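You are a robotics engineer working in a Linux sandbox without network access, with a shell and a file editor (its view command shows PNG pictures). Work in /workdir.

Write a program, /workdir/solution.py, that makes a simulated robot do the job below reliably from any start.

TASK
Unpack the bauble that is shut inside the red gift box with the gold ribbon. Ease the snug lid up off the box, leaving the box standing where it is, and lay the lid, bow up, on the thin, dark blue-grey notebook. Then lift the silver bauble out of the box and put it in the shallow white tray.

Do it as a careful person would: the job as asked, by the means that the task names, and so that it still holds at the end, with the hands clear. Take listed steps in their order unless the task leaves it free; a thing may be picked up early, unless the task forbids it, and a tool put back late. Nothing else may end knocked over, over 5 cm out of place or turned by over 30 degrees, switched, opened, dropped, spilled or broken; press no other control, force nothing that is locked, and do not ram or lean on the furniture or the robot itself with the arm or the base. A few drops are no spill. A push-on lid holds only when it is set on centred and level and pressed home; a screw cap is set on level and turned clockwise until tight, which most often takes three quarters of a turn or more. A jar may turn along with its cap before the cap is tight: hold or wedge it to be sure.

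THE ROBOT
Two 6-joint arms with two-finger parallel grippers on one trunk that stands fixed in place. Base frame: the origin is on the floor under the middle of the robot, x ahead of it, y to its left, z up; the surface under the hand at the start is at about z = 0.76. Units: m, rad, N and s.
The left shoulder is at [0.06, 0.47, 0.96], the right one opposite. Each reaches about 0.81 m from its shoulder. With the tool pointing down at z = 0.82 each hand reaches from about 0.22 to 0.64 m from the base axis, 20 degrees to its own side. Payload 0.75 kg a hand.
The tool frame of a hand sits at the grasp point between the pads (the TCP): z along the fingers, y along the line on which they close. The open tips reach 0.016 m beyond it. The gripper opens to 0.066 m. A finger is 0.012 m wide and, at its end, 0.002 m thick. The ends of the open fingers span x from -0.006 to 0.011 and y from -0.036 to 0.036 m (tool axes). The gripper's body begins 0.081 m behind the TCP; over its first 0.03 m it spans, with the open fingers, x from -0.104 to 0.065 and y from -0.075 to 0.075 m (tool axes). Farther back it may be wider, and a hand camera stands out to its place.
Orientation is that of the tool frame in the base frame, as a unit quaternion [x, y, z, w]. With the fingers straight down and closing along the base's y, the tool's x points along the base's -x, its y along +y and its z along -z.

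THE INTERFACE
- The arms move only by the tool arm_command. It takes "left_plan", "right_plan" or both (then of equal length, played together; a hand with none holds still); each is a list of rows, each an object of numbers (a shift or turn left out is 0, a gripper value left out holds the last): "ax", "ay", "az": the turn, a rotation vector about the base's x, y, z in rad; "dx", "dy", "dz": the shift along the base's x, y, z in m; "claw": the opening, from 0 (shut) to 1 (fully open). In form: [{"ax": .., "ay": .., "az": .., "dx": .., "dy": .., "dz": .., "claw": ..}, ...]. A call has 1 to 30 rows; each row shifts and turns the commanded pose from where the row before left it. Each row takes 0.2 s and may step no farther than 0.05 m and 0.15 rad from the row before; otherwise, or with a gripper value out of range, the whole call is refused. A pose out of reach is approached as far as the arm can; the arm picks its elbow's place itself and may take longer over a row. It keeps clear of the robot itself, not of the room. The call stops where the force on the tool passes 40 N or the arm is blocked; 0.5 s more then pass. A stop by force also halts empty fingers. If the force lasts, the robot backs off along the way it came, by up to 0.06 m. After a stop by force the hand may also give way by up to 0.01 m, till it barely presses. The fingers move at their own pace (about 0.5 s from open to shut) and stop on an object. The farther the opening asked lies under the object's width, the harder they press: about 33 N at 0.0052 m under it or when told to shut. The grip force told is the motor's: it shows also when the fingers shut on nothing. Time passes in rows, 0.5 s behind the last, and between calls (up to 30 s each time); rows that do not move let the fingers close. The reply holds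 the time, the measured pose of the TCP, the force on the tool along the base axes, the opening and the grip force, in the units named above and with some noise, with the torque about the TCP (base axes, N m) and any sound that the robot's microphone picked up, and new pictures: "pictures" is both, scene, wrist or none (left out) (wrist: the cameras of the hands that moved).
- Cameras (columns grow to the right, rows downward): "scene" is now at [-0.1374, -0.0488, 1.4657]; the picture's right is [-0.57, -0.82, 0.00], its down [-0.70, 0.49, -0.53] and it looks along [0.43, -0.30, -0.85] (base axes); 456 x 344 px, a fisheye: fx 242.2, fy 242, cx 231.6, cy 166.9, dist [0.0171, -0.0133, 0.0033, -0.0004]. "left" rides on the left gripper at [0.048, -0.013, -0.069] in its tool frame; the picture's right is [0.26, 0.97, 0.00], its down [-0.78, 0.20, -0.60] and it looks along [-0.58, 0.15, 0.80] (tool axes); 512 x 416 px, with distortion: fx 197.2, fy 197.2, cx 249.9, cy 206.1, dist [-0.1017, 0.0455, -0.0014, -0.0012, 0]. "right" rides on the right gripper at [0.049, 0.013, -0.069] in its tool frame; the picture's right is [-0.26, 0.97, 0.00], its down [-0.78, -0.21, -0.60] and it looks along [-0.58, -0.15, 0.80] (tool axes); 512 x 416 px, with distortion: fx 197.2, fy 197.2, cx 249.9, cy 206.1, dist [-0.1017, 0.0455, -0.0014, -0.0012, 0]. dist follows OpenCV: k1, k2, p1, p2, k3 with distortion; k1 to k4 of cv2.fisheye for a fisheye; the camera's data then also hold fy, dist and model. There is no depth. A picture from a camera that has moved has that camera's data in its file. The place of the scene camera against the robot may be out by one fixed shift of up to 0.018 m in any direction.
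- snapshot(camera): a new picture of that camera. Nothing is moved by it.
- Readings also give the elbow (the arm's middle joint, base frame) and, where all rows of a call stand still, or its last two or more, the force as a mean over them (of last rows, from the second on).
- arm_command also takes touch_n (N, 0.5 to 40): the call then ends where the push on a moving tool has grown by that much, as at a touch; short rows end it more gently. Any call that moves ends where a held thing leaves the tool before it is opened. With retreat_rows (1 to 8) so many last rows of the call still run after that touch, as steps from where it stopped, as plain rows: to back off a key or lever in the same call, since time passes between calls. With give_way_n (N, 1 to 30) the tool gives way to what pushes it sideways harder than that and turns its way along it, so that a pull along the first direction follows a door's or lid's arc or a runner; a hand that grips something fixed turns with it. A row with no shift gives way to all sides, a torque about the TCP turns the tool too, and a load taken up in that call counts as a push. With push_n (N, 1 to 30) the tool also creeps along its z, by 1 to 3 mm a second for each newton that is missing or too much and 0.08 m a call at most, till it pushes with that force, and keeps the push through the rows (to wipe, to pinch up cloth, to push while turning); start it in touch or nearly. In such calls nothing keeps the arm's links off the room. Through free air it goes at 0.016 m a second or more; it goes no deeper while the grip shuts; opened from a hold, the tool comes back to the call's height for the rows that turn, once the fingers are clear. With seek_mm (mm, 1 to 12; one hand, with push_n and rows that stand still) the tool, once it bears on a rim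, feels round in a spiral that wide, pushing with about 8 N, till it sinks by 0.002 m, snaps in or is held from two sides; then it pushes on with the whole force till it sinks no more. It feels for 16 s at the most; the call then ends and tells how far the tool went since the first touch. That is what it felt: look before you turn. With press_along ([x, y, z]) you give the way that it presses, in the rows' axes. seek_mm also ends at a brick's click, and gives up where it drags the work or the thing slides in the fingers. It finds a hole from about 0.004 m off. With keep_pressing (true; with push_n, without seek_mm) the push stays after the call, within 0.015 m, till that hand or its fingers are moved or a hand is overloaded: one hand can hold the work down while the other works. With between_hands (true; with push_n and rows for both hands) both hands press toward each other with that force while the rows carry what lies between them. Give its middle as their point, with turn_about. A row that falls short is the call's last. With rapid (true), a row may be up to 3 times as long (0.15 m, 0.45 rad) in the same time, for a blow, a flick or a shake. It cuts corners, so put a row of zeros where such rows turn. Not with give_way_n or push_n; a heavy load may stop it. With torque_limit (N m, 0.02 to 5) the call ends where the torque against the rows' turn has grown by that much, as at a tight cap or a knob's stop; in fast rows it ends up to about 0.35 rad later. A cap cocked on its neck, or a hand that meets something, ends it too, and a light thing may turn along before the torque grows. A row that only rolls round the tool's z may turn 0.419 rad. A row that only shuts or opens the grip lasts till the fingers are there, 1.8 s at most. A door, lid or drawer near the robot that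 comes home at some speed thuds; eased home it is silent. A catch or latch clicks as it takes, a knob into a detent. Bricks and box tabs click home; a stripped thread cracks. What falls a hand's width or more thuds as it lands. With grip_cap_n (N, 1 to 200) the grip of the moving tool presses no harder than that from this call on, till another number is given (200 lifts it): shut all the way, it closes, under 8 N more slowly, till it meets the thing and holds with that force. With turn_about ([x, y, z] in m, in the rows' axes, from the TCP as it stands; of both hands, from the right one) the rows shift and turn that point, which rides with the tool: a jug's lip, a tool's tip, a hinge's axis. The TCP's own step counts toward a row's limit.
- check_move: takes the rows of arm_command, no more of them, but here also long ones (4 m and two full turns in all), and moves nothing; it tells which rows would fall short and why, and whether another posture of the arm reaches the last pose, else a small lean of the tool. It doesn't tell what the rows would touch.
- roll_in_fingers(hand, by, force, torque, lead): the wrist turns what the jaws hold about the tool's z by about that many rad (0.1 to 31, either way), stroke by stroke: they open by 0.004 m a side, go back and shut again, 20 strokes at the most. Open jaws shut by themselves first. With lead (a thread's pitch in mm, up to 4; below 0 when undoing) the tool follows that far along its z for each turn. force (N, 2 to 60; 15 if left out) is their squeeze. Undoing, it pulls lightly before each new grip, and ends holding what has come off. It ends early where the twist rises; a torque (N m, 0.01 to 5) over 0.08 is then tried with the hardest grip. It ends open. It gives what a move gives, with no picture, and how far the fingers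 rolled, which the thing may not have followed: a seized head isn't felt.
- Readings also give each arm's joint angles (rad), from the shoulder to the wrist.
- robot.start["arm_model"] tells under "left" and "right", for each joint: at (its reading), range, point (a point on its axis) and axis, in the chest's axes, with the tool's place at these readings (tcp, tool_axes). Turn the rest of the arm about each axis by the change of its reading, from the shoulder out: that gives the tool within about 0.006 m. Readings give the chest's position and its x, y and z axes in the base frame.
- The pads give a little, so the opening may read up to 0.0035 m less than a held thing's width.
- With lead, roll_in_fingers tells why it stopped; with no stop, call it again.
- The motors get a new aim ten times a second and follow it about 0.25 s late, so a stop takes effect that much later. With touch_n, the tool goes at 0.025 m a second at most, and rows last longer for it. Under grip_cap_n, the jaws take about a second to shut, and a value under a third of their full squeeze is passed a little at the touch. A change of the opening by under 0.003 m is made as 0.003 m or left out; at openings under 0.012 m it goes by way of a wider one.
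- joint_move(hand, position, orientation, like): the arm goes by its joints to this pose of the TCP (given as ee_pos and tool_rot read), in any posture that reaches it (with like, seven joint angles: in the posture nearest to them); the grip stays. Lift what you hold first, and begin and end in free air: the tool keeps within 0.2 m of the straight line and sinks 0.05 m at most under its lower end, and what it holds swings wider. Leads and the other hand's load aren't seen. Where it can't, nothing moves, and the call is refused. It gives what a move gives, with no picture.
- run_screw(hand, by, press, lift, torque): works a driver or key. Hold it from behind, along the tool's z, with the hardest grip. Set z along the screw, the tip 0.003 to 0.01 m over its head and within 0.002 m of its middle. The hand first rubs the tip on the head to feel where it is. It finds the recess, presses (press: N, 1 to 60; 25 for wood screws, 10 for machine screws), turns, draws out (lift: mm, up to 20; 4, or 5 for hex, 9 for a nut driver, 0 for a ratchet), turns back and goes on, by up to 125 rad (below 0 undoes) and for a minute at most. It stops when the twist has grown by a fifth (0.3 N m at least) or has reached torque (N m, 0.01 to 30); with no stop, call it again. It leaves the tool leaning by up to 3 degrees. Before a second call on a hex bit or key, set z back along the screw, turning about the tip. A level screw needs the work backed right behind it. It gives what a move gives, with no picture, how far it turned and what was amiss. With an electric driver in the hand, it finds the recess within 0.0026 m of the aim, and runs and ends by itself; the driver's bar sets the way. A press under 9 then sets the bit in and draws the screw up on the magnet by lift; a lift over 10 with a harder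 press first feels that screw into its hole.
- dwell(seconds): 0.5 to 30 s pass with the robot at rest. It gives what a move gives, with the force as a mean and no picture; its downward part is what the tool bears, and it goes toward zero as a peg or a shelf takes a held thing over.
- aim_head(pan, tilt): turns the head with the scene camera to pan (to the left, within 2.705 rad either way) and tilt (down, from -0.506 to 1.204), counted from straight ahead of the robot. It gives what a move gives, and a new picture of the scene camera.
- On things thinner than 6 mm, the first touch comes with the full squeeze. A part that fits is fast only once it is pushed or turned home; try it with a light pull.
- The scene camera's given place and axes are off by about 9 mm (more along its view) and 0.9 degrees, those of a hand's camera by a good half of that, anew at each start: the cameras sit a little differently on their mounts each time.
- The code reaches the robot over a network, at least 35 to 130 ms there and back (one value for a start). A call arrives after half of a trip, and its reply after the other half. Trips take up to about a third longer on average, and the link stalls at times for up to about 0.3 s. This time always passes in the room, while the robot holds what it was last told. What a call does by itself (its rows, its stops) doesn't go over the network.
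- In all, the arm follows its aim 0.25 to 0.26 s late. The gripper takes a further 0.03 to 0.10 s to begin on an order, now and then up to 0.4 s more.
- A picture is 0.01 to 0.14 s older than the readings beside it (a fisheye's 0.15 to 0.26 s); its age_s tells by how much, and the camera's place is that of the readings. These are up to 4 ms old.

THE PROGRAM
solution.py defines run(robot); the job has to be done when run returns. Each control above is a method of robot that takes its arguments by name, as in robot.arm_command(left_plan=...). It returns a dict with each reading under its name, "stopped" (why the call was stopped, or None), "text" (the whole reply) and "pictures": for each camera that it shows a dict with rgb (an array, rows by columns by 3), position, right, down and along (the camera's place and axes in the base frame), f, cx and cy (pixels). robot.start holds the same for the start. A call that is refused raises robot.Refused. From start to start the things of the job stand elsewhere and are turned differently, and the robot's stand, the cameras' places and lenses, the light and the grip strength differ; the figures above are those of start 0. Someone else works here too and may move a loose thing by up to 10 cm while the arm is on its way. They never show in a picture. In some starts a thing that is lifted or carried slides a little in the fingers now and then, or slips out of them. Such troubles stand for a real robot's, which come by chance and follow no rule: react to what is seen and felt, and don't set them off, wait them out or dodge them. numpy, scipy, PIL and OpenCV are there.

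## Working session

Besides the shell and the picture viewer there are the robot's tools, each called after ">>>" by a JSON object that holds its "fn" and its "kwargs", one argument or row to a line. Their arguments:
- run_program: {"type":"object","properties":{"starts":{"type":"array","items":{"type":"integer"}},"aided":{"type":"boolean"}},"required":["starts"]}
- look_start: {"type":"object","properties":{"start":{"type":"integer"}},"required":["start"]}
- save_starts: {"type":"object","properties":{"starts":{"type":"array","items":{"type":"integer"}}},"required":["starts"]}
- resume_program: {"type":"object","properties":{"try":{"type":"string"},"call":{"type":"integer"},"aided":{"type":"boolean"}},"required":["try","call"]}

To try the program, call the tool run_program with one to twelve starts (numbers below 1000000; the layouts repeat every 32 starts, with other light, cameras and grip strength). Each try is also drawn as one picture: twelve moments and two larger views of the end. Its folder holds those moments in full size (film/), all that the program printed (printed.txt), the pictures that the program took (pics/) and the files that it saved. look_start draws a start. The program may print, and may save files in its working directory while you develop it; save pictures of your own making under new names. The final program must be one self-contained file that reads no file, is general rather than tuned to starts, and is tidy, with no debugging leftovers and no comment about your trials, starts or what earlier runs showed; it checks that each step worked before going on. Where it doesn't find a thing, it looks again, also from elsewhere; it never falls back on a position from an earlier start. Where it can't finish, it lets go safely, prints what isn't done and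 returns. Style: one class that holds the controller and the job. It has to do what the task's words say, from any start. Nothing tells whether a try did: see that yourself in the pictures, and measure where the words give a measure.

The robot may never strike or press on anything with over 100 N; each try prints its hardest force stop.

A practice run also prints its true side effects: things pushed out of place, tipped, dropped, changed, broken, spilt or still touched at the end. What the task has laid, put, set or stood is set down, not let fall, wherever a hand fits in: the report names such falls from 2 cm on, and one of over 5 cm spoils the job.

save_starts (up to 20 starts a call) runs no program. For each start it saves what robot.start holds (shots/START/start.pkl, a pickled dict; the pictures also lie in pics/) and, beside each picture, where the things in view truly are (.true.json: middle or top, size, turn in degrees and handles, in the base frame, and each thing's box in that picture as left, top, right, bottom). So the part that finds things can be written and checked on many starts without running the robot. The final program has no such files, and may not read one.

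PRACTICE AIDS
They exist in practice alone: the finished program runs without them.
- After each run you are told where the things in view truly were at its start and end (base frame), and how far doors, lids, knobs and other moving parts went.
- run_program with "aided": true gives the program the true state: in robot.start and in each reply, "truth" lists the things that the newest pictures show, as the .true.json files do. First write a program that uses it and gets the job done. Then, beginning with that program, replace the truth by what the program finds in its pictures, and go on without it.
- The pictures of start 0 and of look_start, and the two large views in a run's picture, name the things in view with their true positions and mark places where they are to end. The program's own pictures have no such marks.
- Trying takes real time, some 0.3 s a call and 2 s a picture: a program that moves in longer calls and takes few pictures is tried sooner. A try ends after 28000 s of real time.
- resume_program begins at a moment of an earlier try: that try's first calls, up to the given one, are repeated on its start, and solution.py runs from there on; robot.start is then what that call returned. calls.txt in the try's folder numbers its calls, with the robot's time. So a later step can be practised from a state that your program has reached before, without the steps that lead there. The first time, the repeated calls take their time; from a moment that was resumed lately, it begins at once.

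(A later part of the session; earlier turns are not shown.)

```bash
cd /workdir && ls && cat lib.py && cat e6.py
```

```text
core.py
e1.py
e2.py
e3.py
e4.py
e5.py
e6.py
fingers.pkl
lib.py
mont.py
pics
runs
shots
sl.py
solution.py
start0
t1.py
t2.py
t3.py
t4.py
t5.py
t6.py
t7.py
t8.py
tab.py
v
vis.py
import numpy as np, cv2, pickle
from scipy.spatial.transform import Rotation as Rot
np.set_printoptions(precision=4,suppress=True,linewidth=200)
DOWN=np.diag([-1.,1.,-1.])
def rv(v): return Rot.from_rotvec(np.asarray(v,float)).as_matrix()
def lg(M): return Rot.from_matrix(M).as_rotvec()
def tool(yaw,tilt):
    """yaw about z of DOWN, then pitch about the tool's y (positive: fingers point away from camera side)"""
    return rv([0,0,yaw])@rv([0,-tilt,0])@DOWN
class Arm:
    def __init__(s,m,chest):
        k=[0,1,3,4,5,6]
        s.at=np.array(m['at'])[k]; s.rng=np.array(m['range'])[k]
        s.pt=np.array(m['point'])[k]+chest; s.ax=np.array(m['axis'])[k]; s.ax/=np.linalg.norm(s.ax,axis=1)[:,None]
        s.p0=np.array(m['tcp'])+chest; s.R0=Rot.from_matrix(np.array(m['tool_axes']).T).as_matrix()
    def fk(s,q,jac=False):
        R=np.eye(3);t=np.zeros(3);A=[];P=[]
        for i in range(6):
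            A.append(R@s.ax[i]);P.append(R@s.pt[i]+t)
            Ri=cv2.Rodrigues(s.ax[i]*(q[i]-s.at[i]))[0]
            t=t+R@(s.pt[i]-Ri@s.pt[i]);R=R@Ri
        p=R@s.p0+t;R=R@s.R0
        if not jac: return p,R
        A=np.array(A);P=np.array(P)
        return p,R,np.vstack([np.cross(A,p-P).T,A.T]),P
    def ik(s,p,R,q0):
        q=np.array(q0,float)
        for it in range(80):
            pp,RR,J,_=s.fk(q,True)
            e=np.r_[p-pp,0.2*lg(R@RR.T)];J=J*np.r_[1,1,1,.2,.2,.2][:,None]
            if np.linalg.norm(e)<1e-4: break
            dq=J.T@np.linalg.solve(J@J.T+1e-4*np.eye(6),e)
            dq*=min(1,0.4/np.abs(dq).max())
            q=np.clip(q+dq,s.rng[:,0],s.rng[:,1])
        return q,np.linalg.norm(e)
class Dev:
    def __init__(s,robot):
        s.r=robot;s.last=robot.start;s.log=[('start',None,robot.start)]
        s.cmd={h:s.pose(h) for h in('left','right')}
    def pose(s,h): return np.array(s.last[h+'_ee_pos']),Rot.from_quat(s.last[h+'_tool_rot']).as_matrix()
    def call(s,name,**k):
        o=getattr(s.r,name)(**k); s.log.append((name,k,o))
        if 'left_ee_pos' in o: s.last=o
        return o
    def save(s): pickle.dump(s.log,open('log.pkl','wb'))
    def show(s,h,tag=''):
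        p,R=s.pose(h);c,C=s.cmd[h];L=s.last
        print(f"{len(s.log)-1:3d} {tag} t={L['t']:.1f} {h} p={p} err={(p-c)*1000} rerr={np.degrees(lg(R@C.T)).round(1)} F={L[h+'_contact_force']} T={L[h+'_torque']} w={L[h+'_gripper_width']} g={L[h+'_grasp_force']} stop={L['stopped']}")
    def move(s,h,p=None,R=None,claw=None,step=0.03,turn=0.14,hold=0,tag='',**k):
        c,C=s.cmd[h]
        p=c if p is None else np.array(p,float);R=C if R is None else R
        d=p-c;w=lg(R@C.T)
        n=max(1,int(np.ceil(max(np.linalg.norm(d)/step,np.linalg.norm(w)/turn))))
        row=dict(zip(('dx','dy','dz','ax','ay','az'),map(float,np.r_[d,w]/n)))
        if claw is not None: row['claw']=claw
        rows=[row]*n+[{'dx':0.}]*hold
        while rows:
            kk=dict(k)
            if len(rows)>30: kk.pop('pictures',None)
            o=s.call('arm_command',**{h+'_plan':rows[:30]},**kk);rows=rows[30:]
            if o['stopped']: break
        s.cmd[h]=(p,R)
        s.show(h,tag)
        if o['stopped']: print(o['text']); s.cmd[h]=s.pose(h)
        return o
    def settle(s,h,p,R,n=2):
        for i in range(n):
            a,A=s.pose(h);c,C=s.cmd[h]
            s.move(h,c+(p-a),R@A.T@C,tag='settle')
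    def truth(s,name,o=None):
        for t in (o or s.last).get('truth',[]) if isinstance((o or s.last).get('truth',[]),list) else (o or s.last)['truth']['things']:
            if t['name']==name and 'centre' in t: return t
def run(robot):
    D=Dev(robot)
    S=robot.start
    arms={h:Arm(S['arm_model'][h],np.array(S['chest position'])) for h in('left','right')}
    def q(h): return np.array(D.last[h+'_joint angles'])[[0,1,3,4,5,6]]
    known={}
    def T(n):
        for t in D.last['truth']:
            if 'centre' in t: known[t['name']]=t
        return np.array(known[n]['centre']),np.radians(known[n]['yaw'])
    def tr():
        for t in D.last['truth']:
            if 'centre' in t and t['name'] in ('box lid','gift box','bauble','notebook','weighing tray'): print('  ',t['name'][-4:],t['centre'],t['yaw'],t['tilt'],end='')
        print()
    def ok(h,p,R,q0=None):
        qq,e=arms[h].ik(p,R,q(h) if q0 is None else q0); return e<5e-4 and qq[2]>0.45
    def go(h,p,R=None,**k):
        a,A=D.pose(h);c,C=D.cmd[h]
        return D.move(h,c+(np.array(p)-a),None if R is None else R@A.T@C,**k)
    def down(h,z0,**k):
        go(h,z0,step=0.008)
        for i in range(12):
            z=D.pose(h)[0][2]
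            D.move(h,D.cmd[h][0]-[0,0,0.005],step=0.0025,tag='down');tr()
            if z-D.pose(h)[0][2]<0.0015: break
    try:
        D.call('aim_head',pan=0.0,tilt=0.9);tr()
        D.move('right',[0.36,-0.42,1.06],pictures='wrist')
        c,y=T('box lid');k=np.r_[c[:2],0.873]
        for th in np.radians([30,35,40,45,50,55]):
            R=tool(y+np.pi,-th)
            if ok('left',k+[0,0,0.075],R,[.9,.5,1.1,.3,1.1,2.3]): break
        print('tilt',np.degrees(th))
        D.move('left',[0.33,0.22,1.06],tool(np.pi/2,-0.3),pictures='both');tr()
        D.move('left',k+[0,0.06,0.12],R,pictures='both');tr()
        for d in (0.07,0.04,0.02,0.008,0.0):
            c,y=T('box lid');k=np.r_[c[:2],0.873];R=tool(y+np.pi,-th);g=k-0.008*R[:,2]
            go('left',g+[0,0,d],R,step=0.01,claw=0.7 if d<0.03 else 1.0,pictures='wrist' if d in(0.07,0.04,0.008) else 'none');tr()
        D.move('left',claw=0.0,hold=3,pictures='both');tr()
        z0=D.pose('left')[0][2]
        for i in range(12):
            D.move('left',D.cmd['left'][0]+[0,0,0.01],step=0.002,tag='up');tr()
            if D.pose('left')[0][2]>z0+0.045: break
        D.move('left',pictures='both')
        n,ny=T('notebook');dy=(ny-y+np.pi/4)%(np.pi/2)-np.pi/4
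        p=D.pose('left')[0]
        go('left',[n[0],n[1],p[2]],step=0.02,pictures='both');tr()
        R=rv([0,0,dy])@R;off=rv([0,0,dy])@(g-k)
        n,ny=T('notebook')
        go('left',np.r_[n[:2],0.773+0.042+0.03]+off,R,step=0.015,pictures='both');tr()
        n,ny=T('notebook')
        down('left',np.r_[n[:2],0.773+0.042+0.008]+off)
        D.move('left',claw=0.6,hold=2,pictures='wrist');tr()
        D.move('left',D.cmd['left'][0]+[0,0,0.12],step=0.02,claw=1.0,pictures='wrist');tr()
        D.move('left',[0.33,0.42,1.06],pictures='scene');tr()
        b,by=T('gift box');b[2]=0.794
        for th in np.radians([0,5,10,15,20]):
            R=tool(by+np.pi*0.75,th)
            if ok('right',b-0.12*R[:,2],R) and ok('right',b,R): break
        print('tilt',np.degrees(th))
        D.move('right',b-0.17*R[:,2]-[0.02,0.02,0],R,pictures='both');tr()
        for d in (0.12,0.09,0.06,0.04,0.02,0.008):
            b,_=T('bauble')
            go('right',b-d*R[:,2],R,step=0.006,pictures='wrist' if d in(0.12,0.09,0.06,0.04,0.008) else 'none');tr()
        D.move('right',claw=0.0,hold=6,grip_cap_n=14,pictures='wrist');tr()
        D.move('right',D.cmd['right'][0]-0.14*R[:,2],step=0.008,pictures='both');tr()
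        t,_=T('weighing tray');az=np.arctan2(t[1]+0.47,t[0]-0.06);R=tool(az,0)
        go('right',[t[0],t[1],0.91],R,step=0.02,pictures='both');tr()
        t,_=T('weighing tray')
        go('right',[t[0],t[1],0.84],R,step=0.015,pictures='both');tr()
        t,_=T('weighing tray')
        down('right',[t[0],t[1],0.812])
        D.move('right',claw=1.0,hold=2,pictures='wrist');tr()
        D.move('right',D.cmd['right'][0]+[0,0,0.12],step=0.008,pictures='both');tr()
        D.move('right',D.cmd['right'][0]+[0,0,0.12],pictures='both');tr()
    finally: D.save()
```

```bash
cd /workdir && cat core.py vis.py t6.py t7.py sl.py mont.py
```

```text
import cv2
import numpy as np
from scipy.spatial.transform import Rotation
class V:
    @staticmethod
    def turn(vector):
        return cv2.Rodrigues(np.asarray(vector, float))[0]

    @staticmethod
    def project(view, points):
        """Pixels of points given in the frame that the view's pose is given in."""
        c = (np.asarray(points, float) - view['at']) @ view['axes']
        depth = np.maximum(c[..., 2], 1e-3)
        x, y = c[..., 0] / depth, c[..., 1] / depth
        r2, k = x * x + y * y, view['dist']
        if view['model'] == 'fisheye':
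            r = np.sqrt(r2) + 1e-9
            a = np.arctan(r)
            g = a * (1 + a**2 * (k[0] + a**2 * (k[1] + a**2 * (k[2] + a**2 * k[3])))) / r
            u, v = x * g, y * g
        else:
            g = 1 + r2 * (k[0] + r2 * (k[1] + r2 * k[4]))
            u = x * g + 2 * k[2] * x * y + k[3] * (r2 + 2 * x * x)
            v = y * g + k[2] * (r2 + 2 * y * y) + 2 * k[3] * x * y
        pixels = np.stack([view['f'] * u + view['cx'], view['fy'] * v + view['cy']], -1)
        return np.clip(pixels, -5000, 5000)

    @staticmethod
    def sample(image, pixels, outside=0.0):
        grid = pixels.reshape(-1, pixels.shape[-2], 2).astype(np.float32)
        values = cv2.remap(image, grid, None, cv2.INTER_LINEAR, borderValue=outside)
        return values.reshape(pixels.shape[:-1]+image.shape[2:])
def mk(pic):
    v=dict(pic);v['at']=np.array(pic['position'],float);v['axes']=Rotation.from_matrix(np.c_[pic['right'],pic['down'],pic['along']]).as_matrix();return v
from lib import *
def rays(pic,uv):
    uv=np.asarray(uv,float).reshape(-1,1,2)
    K=np.array([[pic['f'],0,pic['cx']],[0,pic.get('fy',pic['f']),pic['cy']],[0,0,1]])
    if pic['model']=='fisheye': n=cv2.fisheye.undistortPoints(uv,K,np.array(pic['dist'],float))
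    else: n=cv2.undistortPointsIter(uv,K,np.array(pic['dist'],float),None,None,(3,50,1e-9))
    d=np.c_[n.reshape(-1,2),np.ones(len(n))]
    return d/np.linalg.norm(d,axis=1)[:,None]
def camR(pic): return Rot.from_matrix(np.c_[pic['right'],pic['down'],pic['along']]).as_matrix()
from core import *
import pickle,glob
from mont import mont
out=[]
pics=[pickle.load(open(f,'rb'))[1][2]['pictures']['scene'] for f in sorted(glob.glob('runs/009*/log.pkl'))][:3]+[pickle.load(open(f'shots/{s}/start.pkl','rb'))['pictures']['scene'] for s in (4,8,19,22,28)]
for p in pics:
    v=mk(p);xs=np.arange(0.75,0.1,-.004);ys=np.arange(0.7,-0.75,-.004)
    G=np.stack(np.broadcast_arrays(xs[:,None],ys[None],0.775),-1)
    im=V.sample(v['rgb'].astype(np.float32),V.project(v,G));r,g,b=im.transpose(2,0,1)
    cy=(g-r)/(g+r+20)
    out+= [im[:,:,::-1].astype(np.uint8),cv2.applyColorMap(np.clip(128+cy*700,0,255).astype(np.uint8),cv2.COLORMAP_JET)]
mont(out,4,'v/a.png',1.25)
from core import *
import pickle,glob
from scipy.optimize import least_squares
from mont import mont
np.set_printoptions(precision=4,suppress=True,linewidth=200)
D=[]
for s in range(32):
    o=pickle.load(open(f'shots/{s}/start.pkl','rb'))
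    for h in('left','right'):
        v=mk(o['pictures'][h]);R=Rotation.from_quat(o[h+'_tool_rot']).as_matrix()
        v['at']=R.T@(v['at']-o[h+'_ee_pos']);v['axes']=R.T@v['axes']
        v['m']=np.array([1,1 if h=='right' else -1,1.])
        v['g']=cv2.GaussianBlur(np.sqrt(v['rgb'].astype(np.float32).max(2)),(0,0),0.7);D.append(v)
for h in(0,1):
    a=np.array([v['at'] for v in D[h::2]]);print(a.mean(0),a.std(0),Rotation.from_matrix([v['axes'] for v in D[h::2]]).mean().as_matrix().ravel())
    for v in D[h::2]: v['at']=a.mean(0)
# right camera model: per finger A,P1,P2,B
M=np.array([[[.009+.0076,-.034-.019,.016-.04],[.009,-.034,.016],[0,-.034,.017],[-.016,-.034,.016-.04]],
            [[.009+.0076,.034+.019,.016-.04],[.009,.034,.016],[0,.034,.017],[-.016,.034,.016-.04]]])
TS=[np.linspace(.08,.92,10),np.array([.35,.65]),np.linspace(.08,.92,10)]
def pts(M):
    P=[];T=[];O=[]
    for f in M:
        c=f.mean(0)
        for k in range(3):
            for t in TS[k]: P.append(f[k]+(f[k+1]-f[k])*t);T.append(f[k+1]-f[k]);O.append(c)
    return np.array(P),np.array(T),np.array(O)
def vw(v,x):
    w=dict(v);w['at']=v['at']+x[:3];w['axes']=V.turn(x[3:])@v['axes'];return w
def geo(v,x,M):
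    P,T,O=[a*v['m'] for a in pts(M)];w=vw(v,x)
    u=V.project(w,P);t=V.project(w,P+T*.01)-u;n=t[:,::-1]*[1,-1];n/=np.linalg.norm(n,axis=1)[:,None]
    n*=np.sign(((u-V.project(w,O))*n).sum(1))[:,None];return u,n
X=np.zeros((64,6))
g=np.arange(-.016,.0161,.002);G=np.stack(np.meshgrid(g,g,g),-1).reshape(-1,3)
for i,v in enumerate(D):
    u,n=geo(v,X[i],M);P=pts(M)[0]*v['m'];U=V.project(v,P[None]-G[:,None])
    sc=np.minimum(V.sample(v['g'],U+3*n)-V.sample(v['g'],U-3*n),4).mean(1);X[i,:3]=G[sc.argmax()]
for reach in (8,5,3,3):
    obs=[]
    for i,v in enumerate(D):
        u,n=geo(v,X[i],M);s=np.arange(-reach,reach+.01,.25)
        pr=V.sample(v['g'],u[:,None]+n[:,None]*s[None,:,None]);d=pr[:,4:]-pr[:,:-4];k=d.argmax(1)
        obs.append((u+n*s[2:-2][k][:,None],n,(d.max(1)>0.8)*1.))
    def res1(x,i,M):
        u=V.project(vw(D[i],x),pts(M)[0]*D[i]['m']);e,n,w=obs[i]
        return np.r_[((u-e)*n).sum(1)*w,x[:3]/.01*.3,x[3:]/.009*.3]
    M0=M.copy()
    def res(z):
        Mz=z[:24].reshape(2,4,3);Xz=z[24:].reshape(64,6)
        gauge=np.r_[(Mz[:,[0,3],2]+.024).ravel()*1e4,Xz[:,:3].mean(0)*1e4*[1,0,1],(Mz[1,1:3,1]-Mz[0,1:3,1]-.068)*1e4,(Mz[1,1:3,1]+Mz[0,1:3,1])*1e4,(Mz[1,1:3]-Mz[0,1:3])[:,[0,2]].ravel()*3e3,(Mz-M0).ravel()*100]
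        return np.r_[np.concatenate([res1(Xz[i],i,Mz) for i in range(64)]),gauge]
    z=np.r_[M.ravel(),X.ravel()];n1=len(res1(X[0],0,M));N=len(res(z))
    from scipy.sparse import lil_matrix
    for it in range(3):
        r=res(z);J=np.zeros((N,len(z)))
        for j in range(24): dz=z.copy();dz[j]+=1e-6;J[:,j]=(res(dz)-r)/1e-6
        for j in range(6):
            dz=z.copy();dz[24+j::6]+=1e-6;dr=(res(dz)-r)/1e-6
            for i in range(64): J[i*n1:(i+1)*n1,24+6*i+j]=dr[i*n1:(i+1)*n1];J[64*n1:,24+6*i+j]=dr[64*n1:]/64
        w=1/np.sqrt(1+(r/.5)**2);w[64*n1:]=1
        z=z-np.linalg.lstsq(J*w[:,None],r*w,rcond=None)[0]
    M=z[:24].reshape(2,4,3);X=z[24:].reshape(64,6);r=res(z)[:64*n1].reshape(64,n1)[:,:-6]
    print(reach,np.median(np.abs(r)),np.sqrt((r**2).mean()))
print(M);print('mean',X.mean(0),'std',X.std(0),np.abs(X).max(0));print(np.median(r,0).round(1))
out=[]
for i in range(0,64,5):
    v=D[i];im=cv2.resize(v['rgb'][:,:,::-1],None,fx=2,fy=2,interpolation=cv2.INTER_CUBIC)
    for p in geo(v,X[i],M)[0]: cv2.circle(im,tuple(np.round(p*2+.5).astype(int)),2,(0,0,255),-1)
    out.append(im[240:640,160:860])
mont(out[:9],3,'v/a.png',0.85)
pickle.dump((M,X),open('fingers.pkl','wb'))
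import sys,pickle,numpy as np
from lib import *
L=pickle.load(open(f'runs/{sys.argv[1]}/log.pkl','rb'));a,b=int(sys.argv[2]),int(sys.argv[3]);h=sys.argv[4];names=sys.argv[5:]
for i in range(a,min(b+1,len(L))):
    n,k,o=L[i]
    s=f'{i} {n[:4]}'
    if h+'_ee_pos' in o:
        R=Rot.from_quat(o[h+'_tool_rot']).as_matrix()
        s+=f" t{o['t']:.0f} p{(np.array(o[h+'_ee_pos'])*1000).round().astype(int)} Fz{o[h+'_contact_force'][2]} w{o[h+'_gripper_width']*1000:.1f} g{o[h+'_grasp_force']:.0f}"
    for t in o.get('truth',[]):
        if 'centre' in t and any(t['name'].endswith(x) for x in names): s+=f" |{t['name'][-3:]} {[round(v*1000) for v in t['centre']]} {t['yaw']:.0f} {t['tilt']}"
    if o.get('pictures'): s+=' pic'
    if o['stopped']: s+=' STOP'
    print(s.replace(', ',' '))
import sys,cv2,numpy as np
def mont(files,cols,out,scale=1.0,labels=None):
    ims=[cv2.imread(f) if isinstance(f,str) else f for f in files]
    if scale!=1: ims=[cv2.resize(i,None,fx=scale,fy=scale,interpolation=cv2.INTER_CUBIC if scale>1 else cv2.INTER_AREA) for i in ims]
    h=max(i.shape[0] for i in ims); w=max(i.shape[1] for i in ims)
    rows=(len(ims)+cols-1)//cols
    M=np.zeros((rows*h,cols*w,3),np.uint8)
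    for k,i in enumerate(ims):
        i=i.copy()
        lab=labels[k] if labels else (files[k][-28:] if isinstance(files[k],str) else '')
        cv2.putText(i,lab,(3,14),cv2.FONT_HERSHEY_SIMPLEX,0.45,(0,255,255),1)
        M[(k//cols)*h:(k//cols)*h+i.shape[0],(k%cols)*w:(k%cols)*w+i.shape[1]]=i
    cv2.imwrite(out,M)
if __name__=='__main__':
    mont(sys.argv[4:],int(sys.argv[2]),sys.argv[1],float(sys.argv[3]))
```

```bash
cd /workdir && ls runs runs/009_start37/pics | head -80; python3 sl.py 009_start37 0 70 left lid box | head -50
```

```text
runs:
003_start20
004_start1
005_start1
006_start1
007_start1
008_start1
009_start32
009_start34
009_start37
009_start41
009_start48
009_start52

runs/009_start37/pics:
000_left.json
000_left.png
000_right.json
000_right.png
000_scene.json
000_scene.png
001_scene.json
001_scene.png
002_right.json
002_right.png
003_left.json
003_left.png
003_scene.json
003_scene.png
004_left.json
004_left.png
004_scene.json
004_scene.png
005_left.json
005_left.png
006_left.json
006_left.png
008_left.json
008_left.png
011_left.json
011_left.png
011_scene.json
011_scene.png
021_left.json
021_left.png
021_scene.json
021_scene.png
022_left.json
022_left.png
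022_scene.json
022_scene.png
023_left.json
023_left.png
023_scene.json
023_scene.png
029_left.json
029_left.png
030_left.json
030_left.png
031_scene.json
031_scene.png
032_right.json
032_right.png
032_scene.json
032_scene.png
033_right.json
033_right.png
034_right.json
034_right.png
035_right.json
035_right.png
037_right.json
037_right.png
039_right.json
039_right.png
040_right.json
040_right.png
042_right.json
042_right.png
042_scene.json
0 star t0 p[ 319  155 1084] Fz0.4 w66.0 g0 |lid [480 -8 857] -90 0 |box [480 -8 808] -90 0 pic
1 aim_ t1 p[ 319  155 1084] Fz-2.0 w66.0 g0 |lid [480 -8 857] -90 0 |box [480 -8 808] -90 0 pic
2 arm_ t4 p[ 319  155 1084] Fz-1.1 w66.0 g0 |lid [480 -8 857] -90 0 |box [480 -8 808] -90 0 pic
3 arm_ t7 p[ 331  219 1055] Fz4.8 w66.0 g0 |lid [480 -8 857] -90 0 |box [480 -8 808] -90 0 pic
4 arm_ t9 p[478  56 992] Fz-5.5 w66.0 g0 |lid [480 -8 857] -90 0 |box [480 -8 808] -90 0 pic
5 arm_ t11 p[481  -5 949] Fz-3.2 w66.0 g0 |lid [480 -8 857] -90 0 |box [480 -8 808] -90 0 pic
6 arm_ t12 p[480  -4 917] Fz4.2 w66.0 g0 |lid [480 -8 857] -90 0 |box [480 -8 808] -90 0 pic
7 arm_ t13 p[480  -5 902] Fz4.1 w46.0 g0 |lid [480 -8 857] -90 0 |box [480 -8 808] -90 0
8 arm_ t14 p[479  -4 890] Fz5.2 w46.0 g0 |lid [480 -8 857] -90 0 |box [480 -8 808] -90 0 pic
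9 arm_ t15 p[480  -4 882] Fz2.5 w46.0 g0 |lid [480 -8 857] -90 0 |box [480 -8 808] -90 0
10 arm_ t17 p[480  -4 882] Fz1.1 w15.6 g26 |lid [478 -8 857] -94 0 |box [478 -8 808] -93 0 pic
11 arm_ t19 p[480  -3 885] Fz-0.9 w15.6 g26 |lid [478 -8 860] -94 1 |box [478 -8 808] -93 0
12 arm_ t20 p[479  -3 891] Fz-3.1 w15.6 g26 |lid [478 -7 866] -94 1 |box [477 -7 809] -93 0
13 arm_ t22 p[479  -3 897] Fz-4.1 w15.6 g26 |lid [477 -7 872] -94 2 |box [477 -7 808] -93 0
14 arm_ t24 p[479  -3 905] Fz-4.9 w15.6 g26 |lid [478 -7 880] -94 2 |box [477 -7 808] -93 0
15 arm_ t26 p[480  -4 916] Fz-5.2 w15.6 g26 |lid [478 -8 891] -94 2 |box [477 -7 808] -93 0
16 arm_ t28 p[480  -4 924] Fz-7.2 w15.6 g26 |lid [478 -8 900] -94 2 |box [477 -7 808] -93 0
17 arm_ t29 p[480  -4 937] Fz-6.2 w15.6 g26 |lid [479 -8 912] -94 2 |box [477 -7 808] -93 0
18 arm_ t30 p[480  -4 937] Fz-5.6 w15.6 g26 |lid [479 -8 912] -94 2 |box [477 -7 808] -93 0 pic
19 arm_ t33 p[382 196 943] Fz-1.7 w15.6 g26 |lid [380 192 919] -95 2 |box [477 -7 808] -93 0 pic
20 arm_ t35 p[382 203 868] Fz5.6 w15.2 g26 |lid [378 198 844] -108 2 |box [477 -7 808] -93 0 pic
21 arm_ t37 p[382 204 830] Fz6.7 w15.2 g26 |lid [378 199 807] -108 2 |box [477 -7 808] -93 0
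22 arm_ t38 p[382 204 824] Fz5.8 w15.2 g26 |lid [379 199 801] -108 2 |box [477 -7 808] -93 0
23 arm_ t39 p[382 203 821] Fz10.7 w15.6 g26 |lid [379 198 798] -108 0 |box [477 -7 808] -93 0
24 arm_ t40 p[384 202 821] Fz17.0 w15.2 g26 |lid [380 198 798] -108 0 |box [477 -7 808] -93 0
25 arm_ t42 p[384 202 821] Fz1.1 w39.2 g0 |lid [380 197 798] -108 0 |box [477 -7 808] -93 0 pic
26 arm_ t44 p[380 206 915] Fz-8.9 w66.0 g0 |lid [380 197 798] -108 0 |box [477 -7 808] -93 0 pic
27 arm_ t47 p[ 330  418 1057] Fz-8.2 w66.0 g0 |lid [380 197 798] -108 0 pic
28 arm_ t50 p[ 330  419 1058] Fz-6.5 w66.0 g0 |lid [380 197 798] -108 0 |box [477 -7 808] -93 0 pic
29 arm_ t53 p[ 330  419 1059] Fz-4.2 w66.0 g0 |lid [380 197 798] -108 0 |box [477 -7 808] -93 0 pic
30 arm_ t54 p[ 330  419 1059] Fz-3.6 w66.0 g0 |lid [380 197 798] -108 0 |box [477 -7 808] -93 0 pic
31 arm_ t56 p[ 330  419 1060] Fz-2.9 w66.0 g0 |lid [380 197 798] -108 0 |box [477 -7 808] -93 0 pic
32 arm_ t58 p[ 330  419 1060] Fz-4.1 w66.0 g0 |lid [380 197 798] -108 0 |box [475 -6 810] -93 1 pic
33 arm_ t59 p[ 330  419 1060] Fz-2.1 w66.0 g0 |lid [380 197 798] -108 0 |box [464 -5 808] -92 0
34 arm_ t60 p[ 330  419 1060] Fz-2.5 w66.0 g0 |lid [380 197 798] -108 0 |box [458 -8 810] -92 1 pic
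35 arm_ t62 p[ 330  419 1060] Fz-2.1 w66.0 g0 |lid [380 197 798] -108 0 |box [458 -8 810] -92 2 pic
36 arm_ t67 p[ 330  419 1061] Fz-2.0 w66.0 g0 |lid [380 197 798] -108 0 |box [456 -10 808] -91 0 pic
37 arm_ t69 p[ 330  419 1061] Fz0.1 w66.0 g0 |lid [380 197 798] -108 0 |box [456 -10 808] -91 0 pic
38 arm_ t71 p[ 329  419 1061] Fz-1.2 w66.0 g0 |lid [380 197 798] -108 0 |box [456 -10 808] -91 0 pic
39 arm_ t73 p[ 329  419 1061] Fz-1.9 w66.0 g0 |lid [380 197 798] -108 0 |box [456 -10 808] -91 0
40 arm_ t74 p[ 329  420 1061] Fz-0.9 w66.0 g0 |lid [380 197 798] -108 0 |box [456 -10 808] -91 0
41 arm_ t75 p[ 329  420 1061] Fz-0.9 w66.0 g0 |lid [380 197 798] -108 0 |box [456 -10 808] -91 0
42 arm_ t76 p[ 329  420 1062] Fz-1.8 w66.0 g0 |lid [380 197 798] -108 0 |box [456 -10 808] -91 0
43 arm_ t78 p[ 329  420 1062] Fz-1.0 w66.0 g0 |lid [380 197 798] -108 0 |box [456 -10 808] -91 0
44 arm_ t79 p[ 329  420 1062] Fz-1.6 w66.0 g0 |lid [380 197 798] -108 0 |box [456 -10 808] -91 0
45 arm_ t80 p[ 329  420 1062] Fz0.0 w66.0 g0 |lid [380 197 798] -108 0 |box [456 -10 808] -91 0
46 arm_ t81 p[ 329  420 1062] Fz-0.9 w66.0 g0 |lid [380 197 798] -108 0 |box [456 -10 808] -91 0 pic
47 arm_ t85 p[ 329  420 1062] Fz-0.7 w66.0 g0 |lid [380 197 798] -108 0 |box [456 -10 808] -91 0 pic
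48 arm_ t86 p[ 329  420 1062] Fz-0.2 w66.0 g0 |lid [380 197 798] -108 0 |box [456 -10 808] -91 0 pic
```

```bash
cd /workdir && P=runs/009_start37/pics; python3 mont.py v/a.png 3 1.0 $P/001_scene.png $P/004_left.png $P/005_left.png $P/006_left.png $P/008_left.png $P/021_left.png $P/023_left.png $P/032_right.png $P/033_right.png $P/035_right.png $P/021_scene.png $P/031_scene.png
```

```text
(no output)
```

View /workdir/v/a.png

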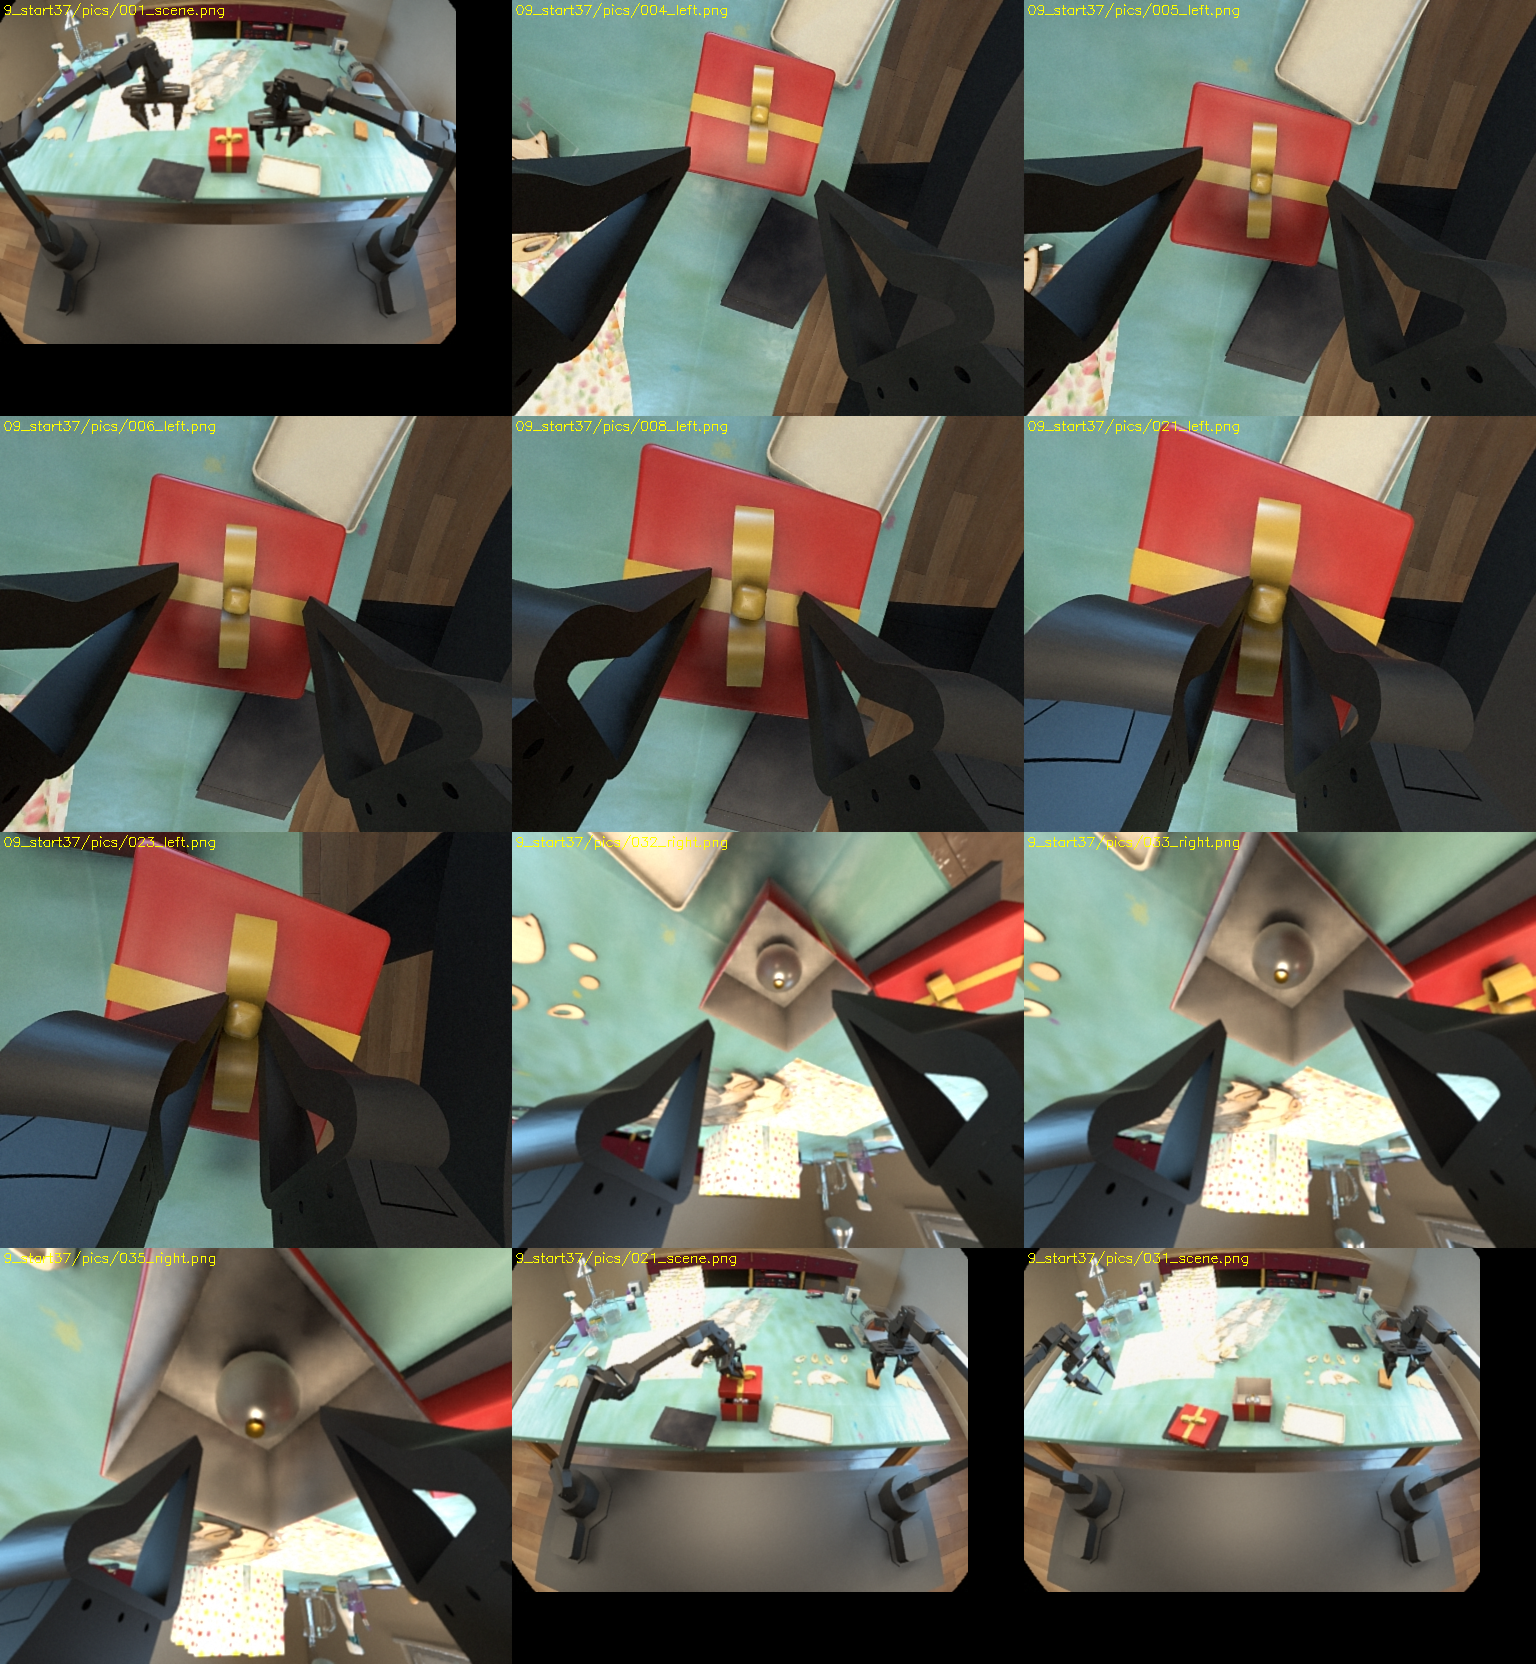

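```bash
cd /workdir && python3 - <<'E'
import pickle,numpy as np
L=pickle.load(open('runs/009_start37/log.pkl','rb'))
o=L[0][2]
print([k for k in o]); 
m=o['arm_model']['left']
for k in m: print(k,np.round(m[k],3).tolist())
for t in L[1][2]['truth']: print({k:t[k] for k in t if k in('name','centre','top','size','yaw','turn')})
print(L[5][2]['text'][:900])
p=L[5][2]['pictures']['left'];print({k:v for k,v in p.items() if k!='rgb'})
E
cat shots/3/pics/*scene.true.json | head -c 700
```

```text
['stopped', 'text', 't', 'left_ee_pos', 'left_tool_rot', 'left_contact_force', 'left_torque', 'left_gripper_width', 'left_grasp_force', 'left_joint angles', 'left_elbow', 'right_ee_pos', 'right_tool_rot', 'right_contact_force', 'right_torque', 'right_gripper_width', 'right_grasp_force', 'right_joint angles', 'right_elbow', 'chest position', 'chest axes', 'head pan, tilt', 'truth', 'pictures', 'arm_model']
at [0.884, 0.18, 0.0, 1.261, -0.001, 1.709, 0.881]
range [[-3.054, 3.054], [-1.815, 1.222], [0.0, 0.0], [0.035, 3.107], [-3.054, 3.054], [-1.833, 2.199], [-3.054, 3.054]]
point [[0.06, 0.47, -0.048], [0.06, 0.47, 0.0], [0.06, 0.47, 0.0], [0.131, 0.383, 0.284], [0.257, 0.23, 0.31], [0.32, 0.153, 0.323], [0.319, 0.154, 0.218]]
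axis [[0.0, 0.0, -1.0], [0.773, 0.634, 0.0], [0.0, 0.0, 0.0], [0.773, 0.634, 0.0], [-0.629, 0.767, -0.129], [0.773, 0.634, 0.001], [0.004, -0.008, 1.0]]
{"time_s": 0.0, "things": [{"name": "box lid", "centre": [0.38, -0.03, 0.857], "size": [0.139, 0.139, 0.052], "yaw": -90.0, "tilt": 0, "foot_top_z": [0.831, 0.883], "box": [171, 95, 223, 142]}, {"name": "notebook", "centre": [0.33, 0.217, 0.766], "size": [0.21, 0.148, 0.012], "yaw": 52.0, "tilt": 0, "foot_top_z": [0.76, 0.772], "box": [99, 132, 169, 191]}, {"name": "weighing tray", "top": [0.328, -0.348, 0.764], "size": [0.219, 0.129], "yaw": -111.0}, {"name": "gift box", "centre": [0.38, -0.03, 0.808], "size": [0.131, 0.131, 0.097], "yaw": -90.0, "tilt": 0, "foot_top_z": [0.76, 0.857], "box": [181, 132, 223, 152]}, {"name": "weighing tray", "centre": [0.328, -0.348, 0.77], "size": [0.225, 0Traceback (most recent call last):
  File "<stdin>", line 6, in <module>
    return _wrapfunc(a, 'round', decimals=decimals, out=out)
    return _wrapit(obj, method, *args, **kwds)
    result = getattr(arr, method)(*args, **kwds)
numpy._core._exceptions._UFuncOutputCastingError: Cannot cast ufunc 'multiply' output from dtype('float64') to dtype('bool') with casting rule 'same_kind'
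```

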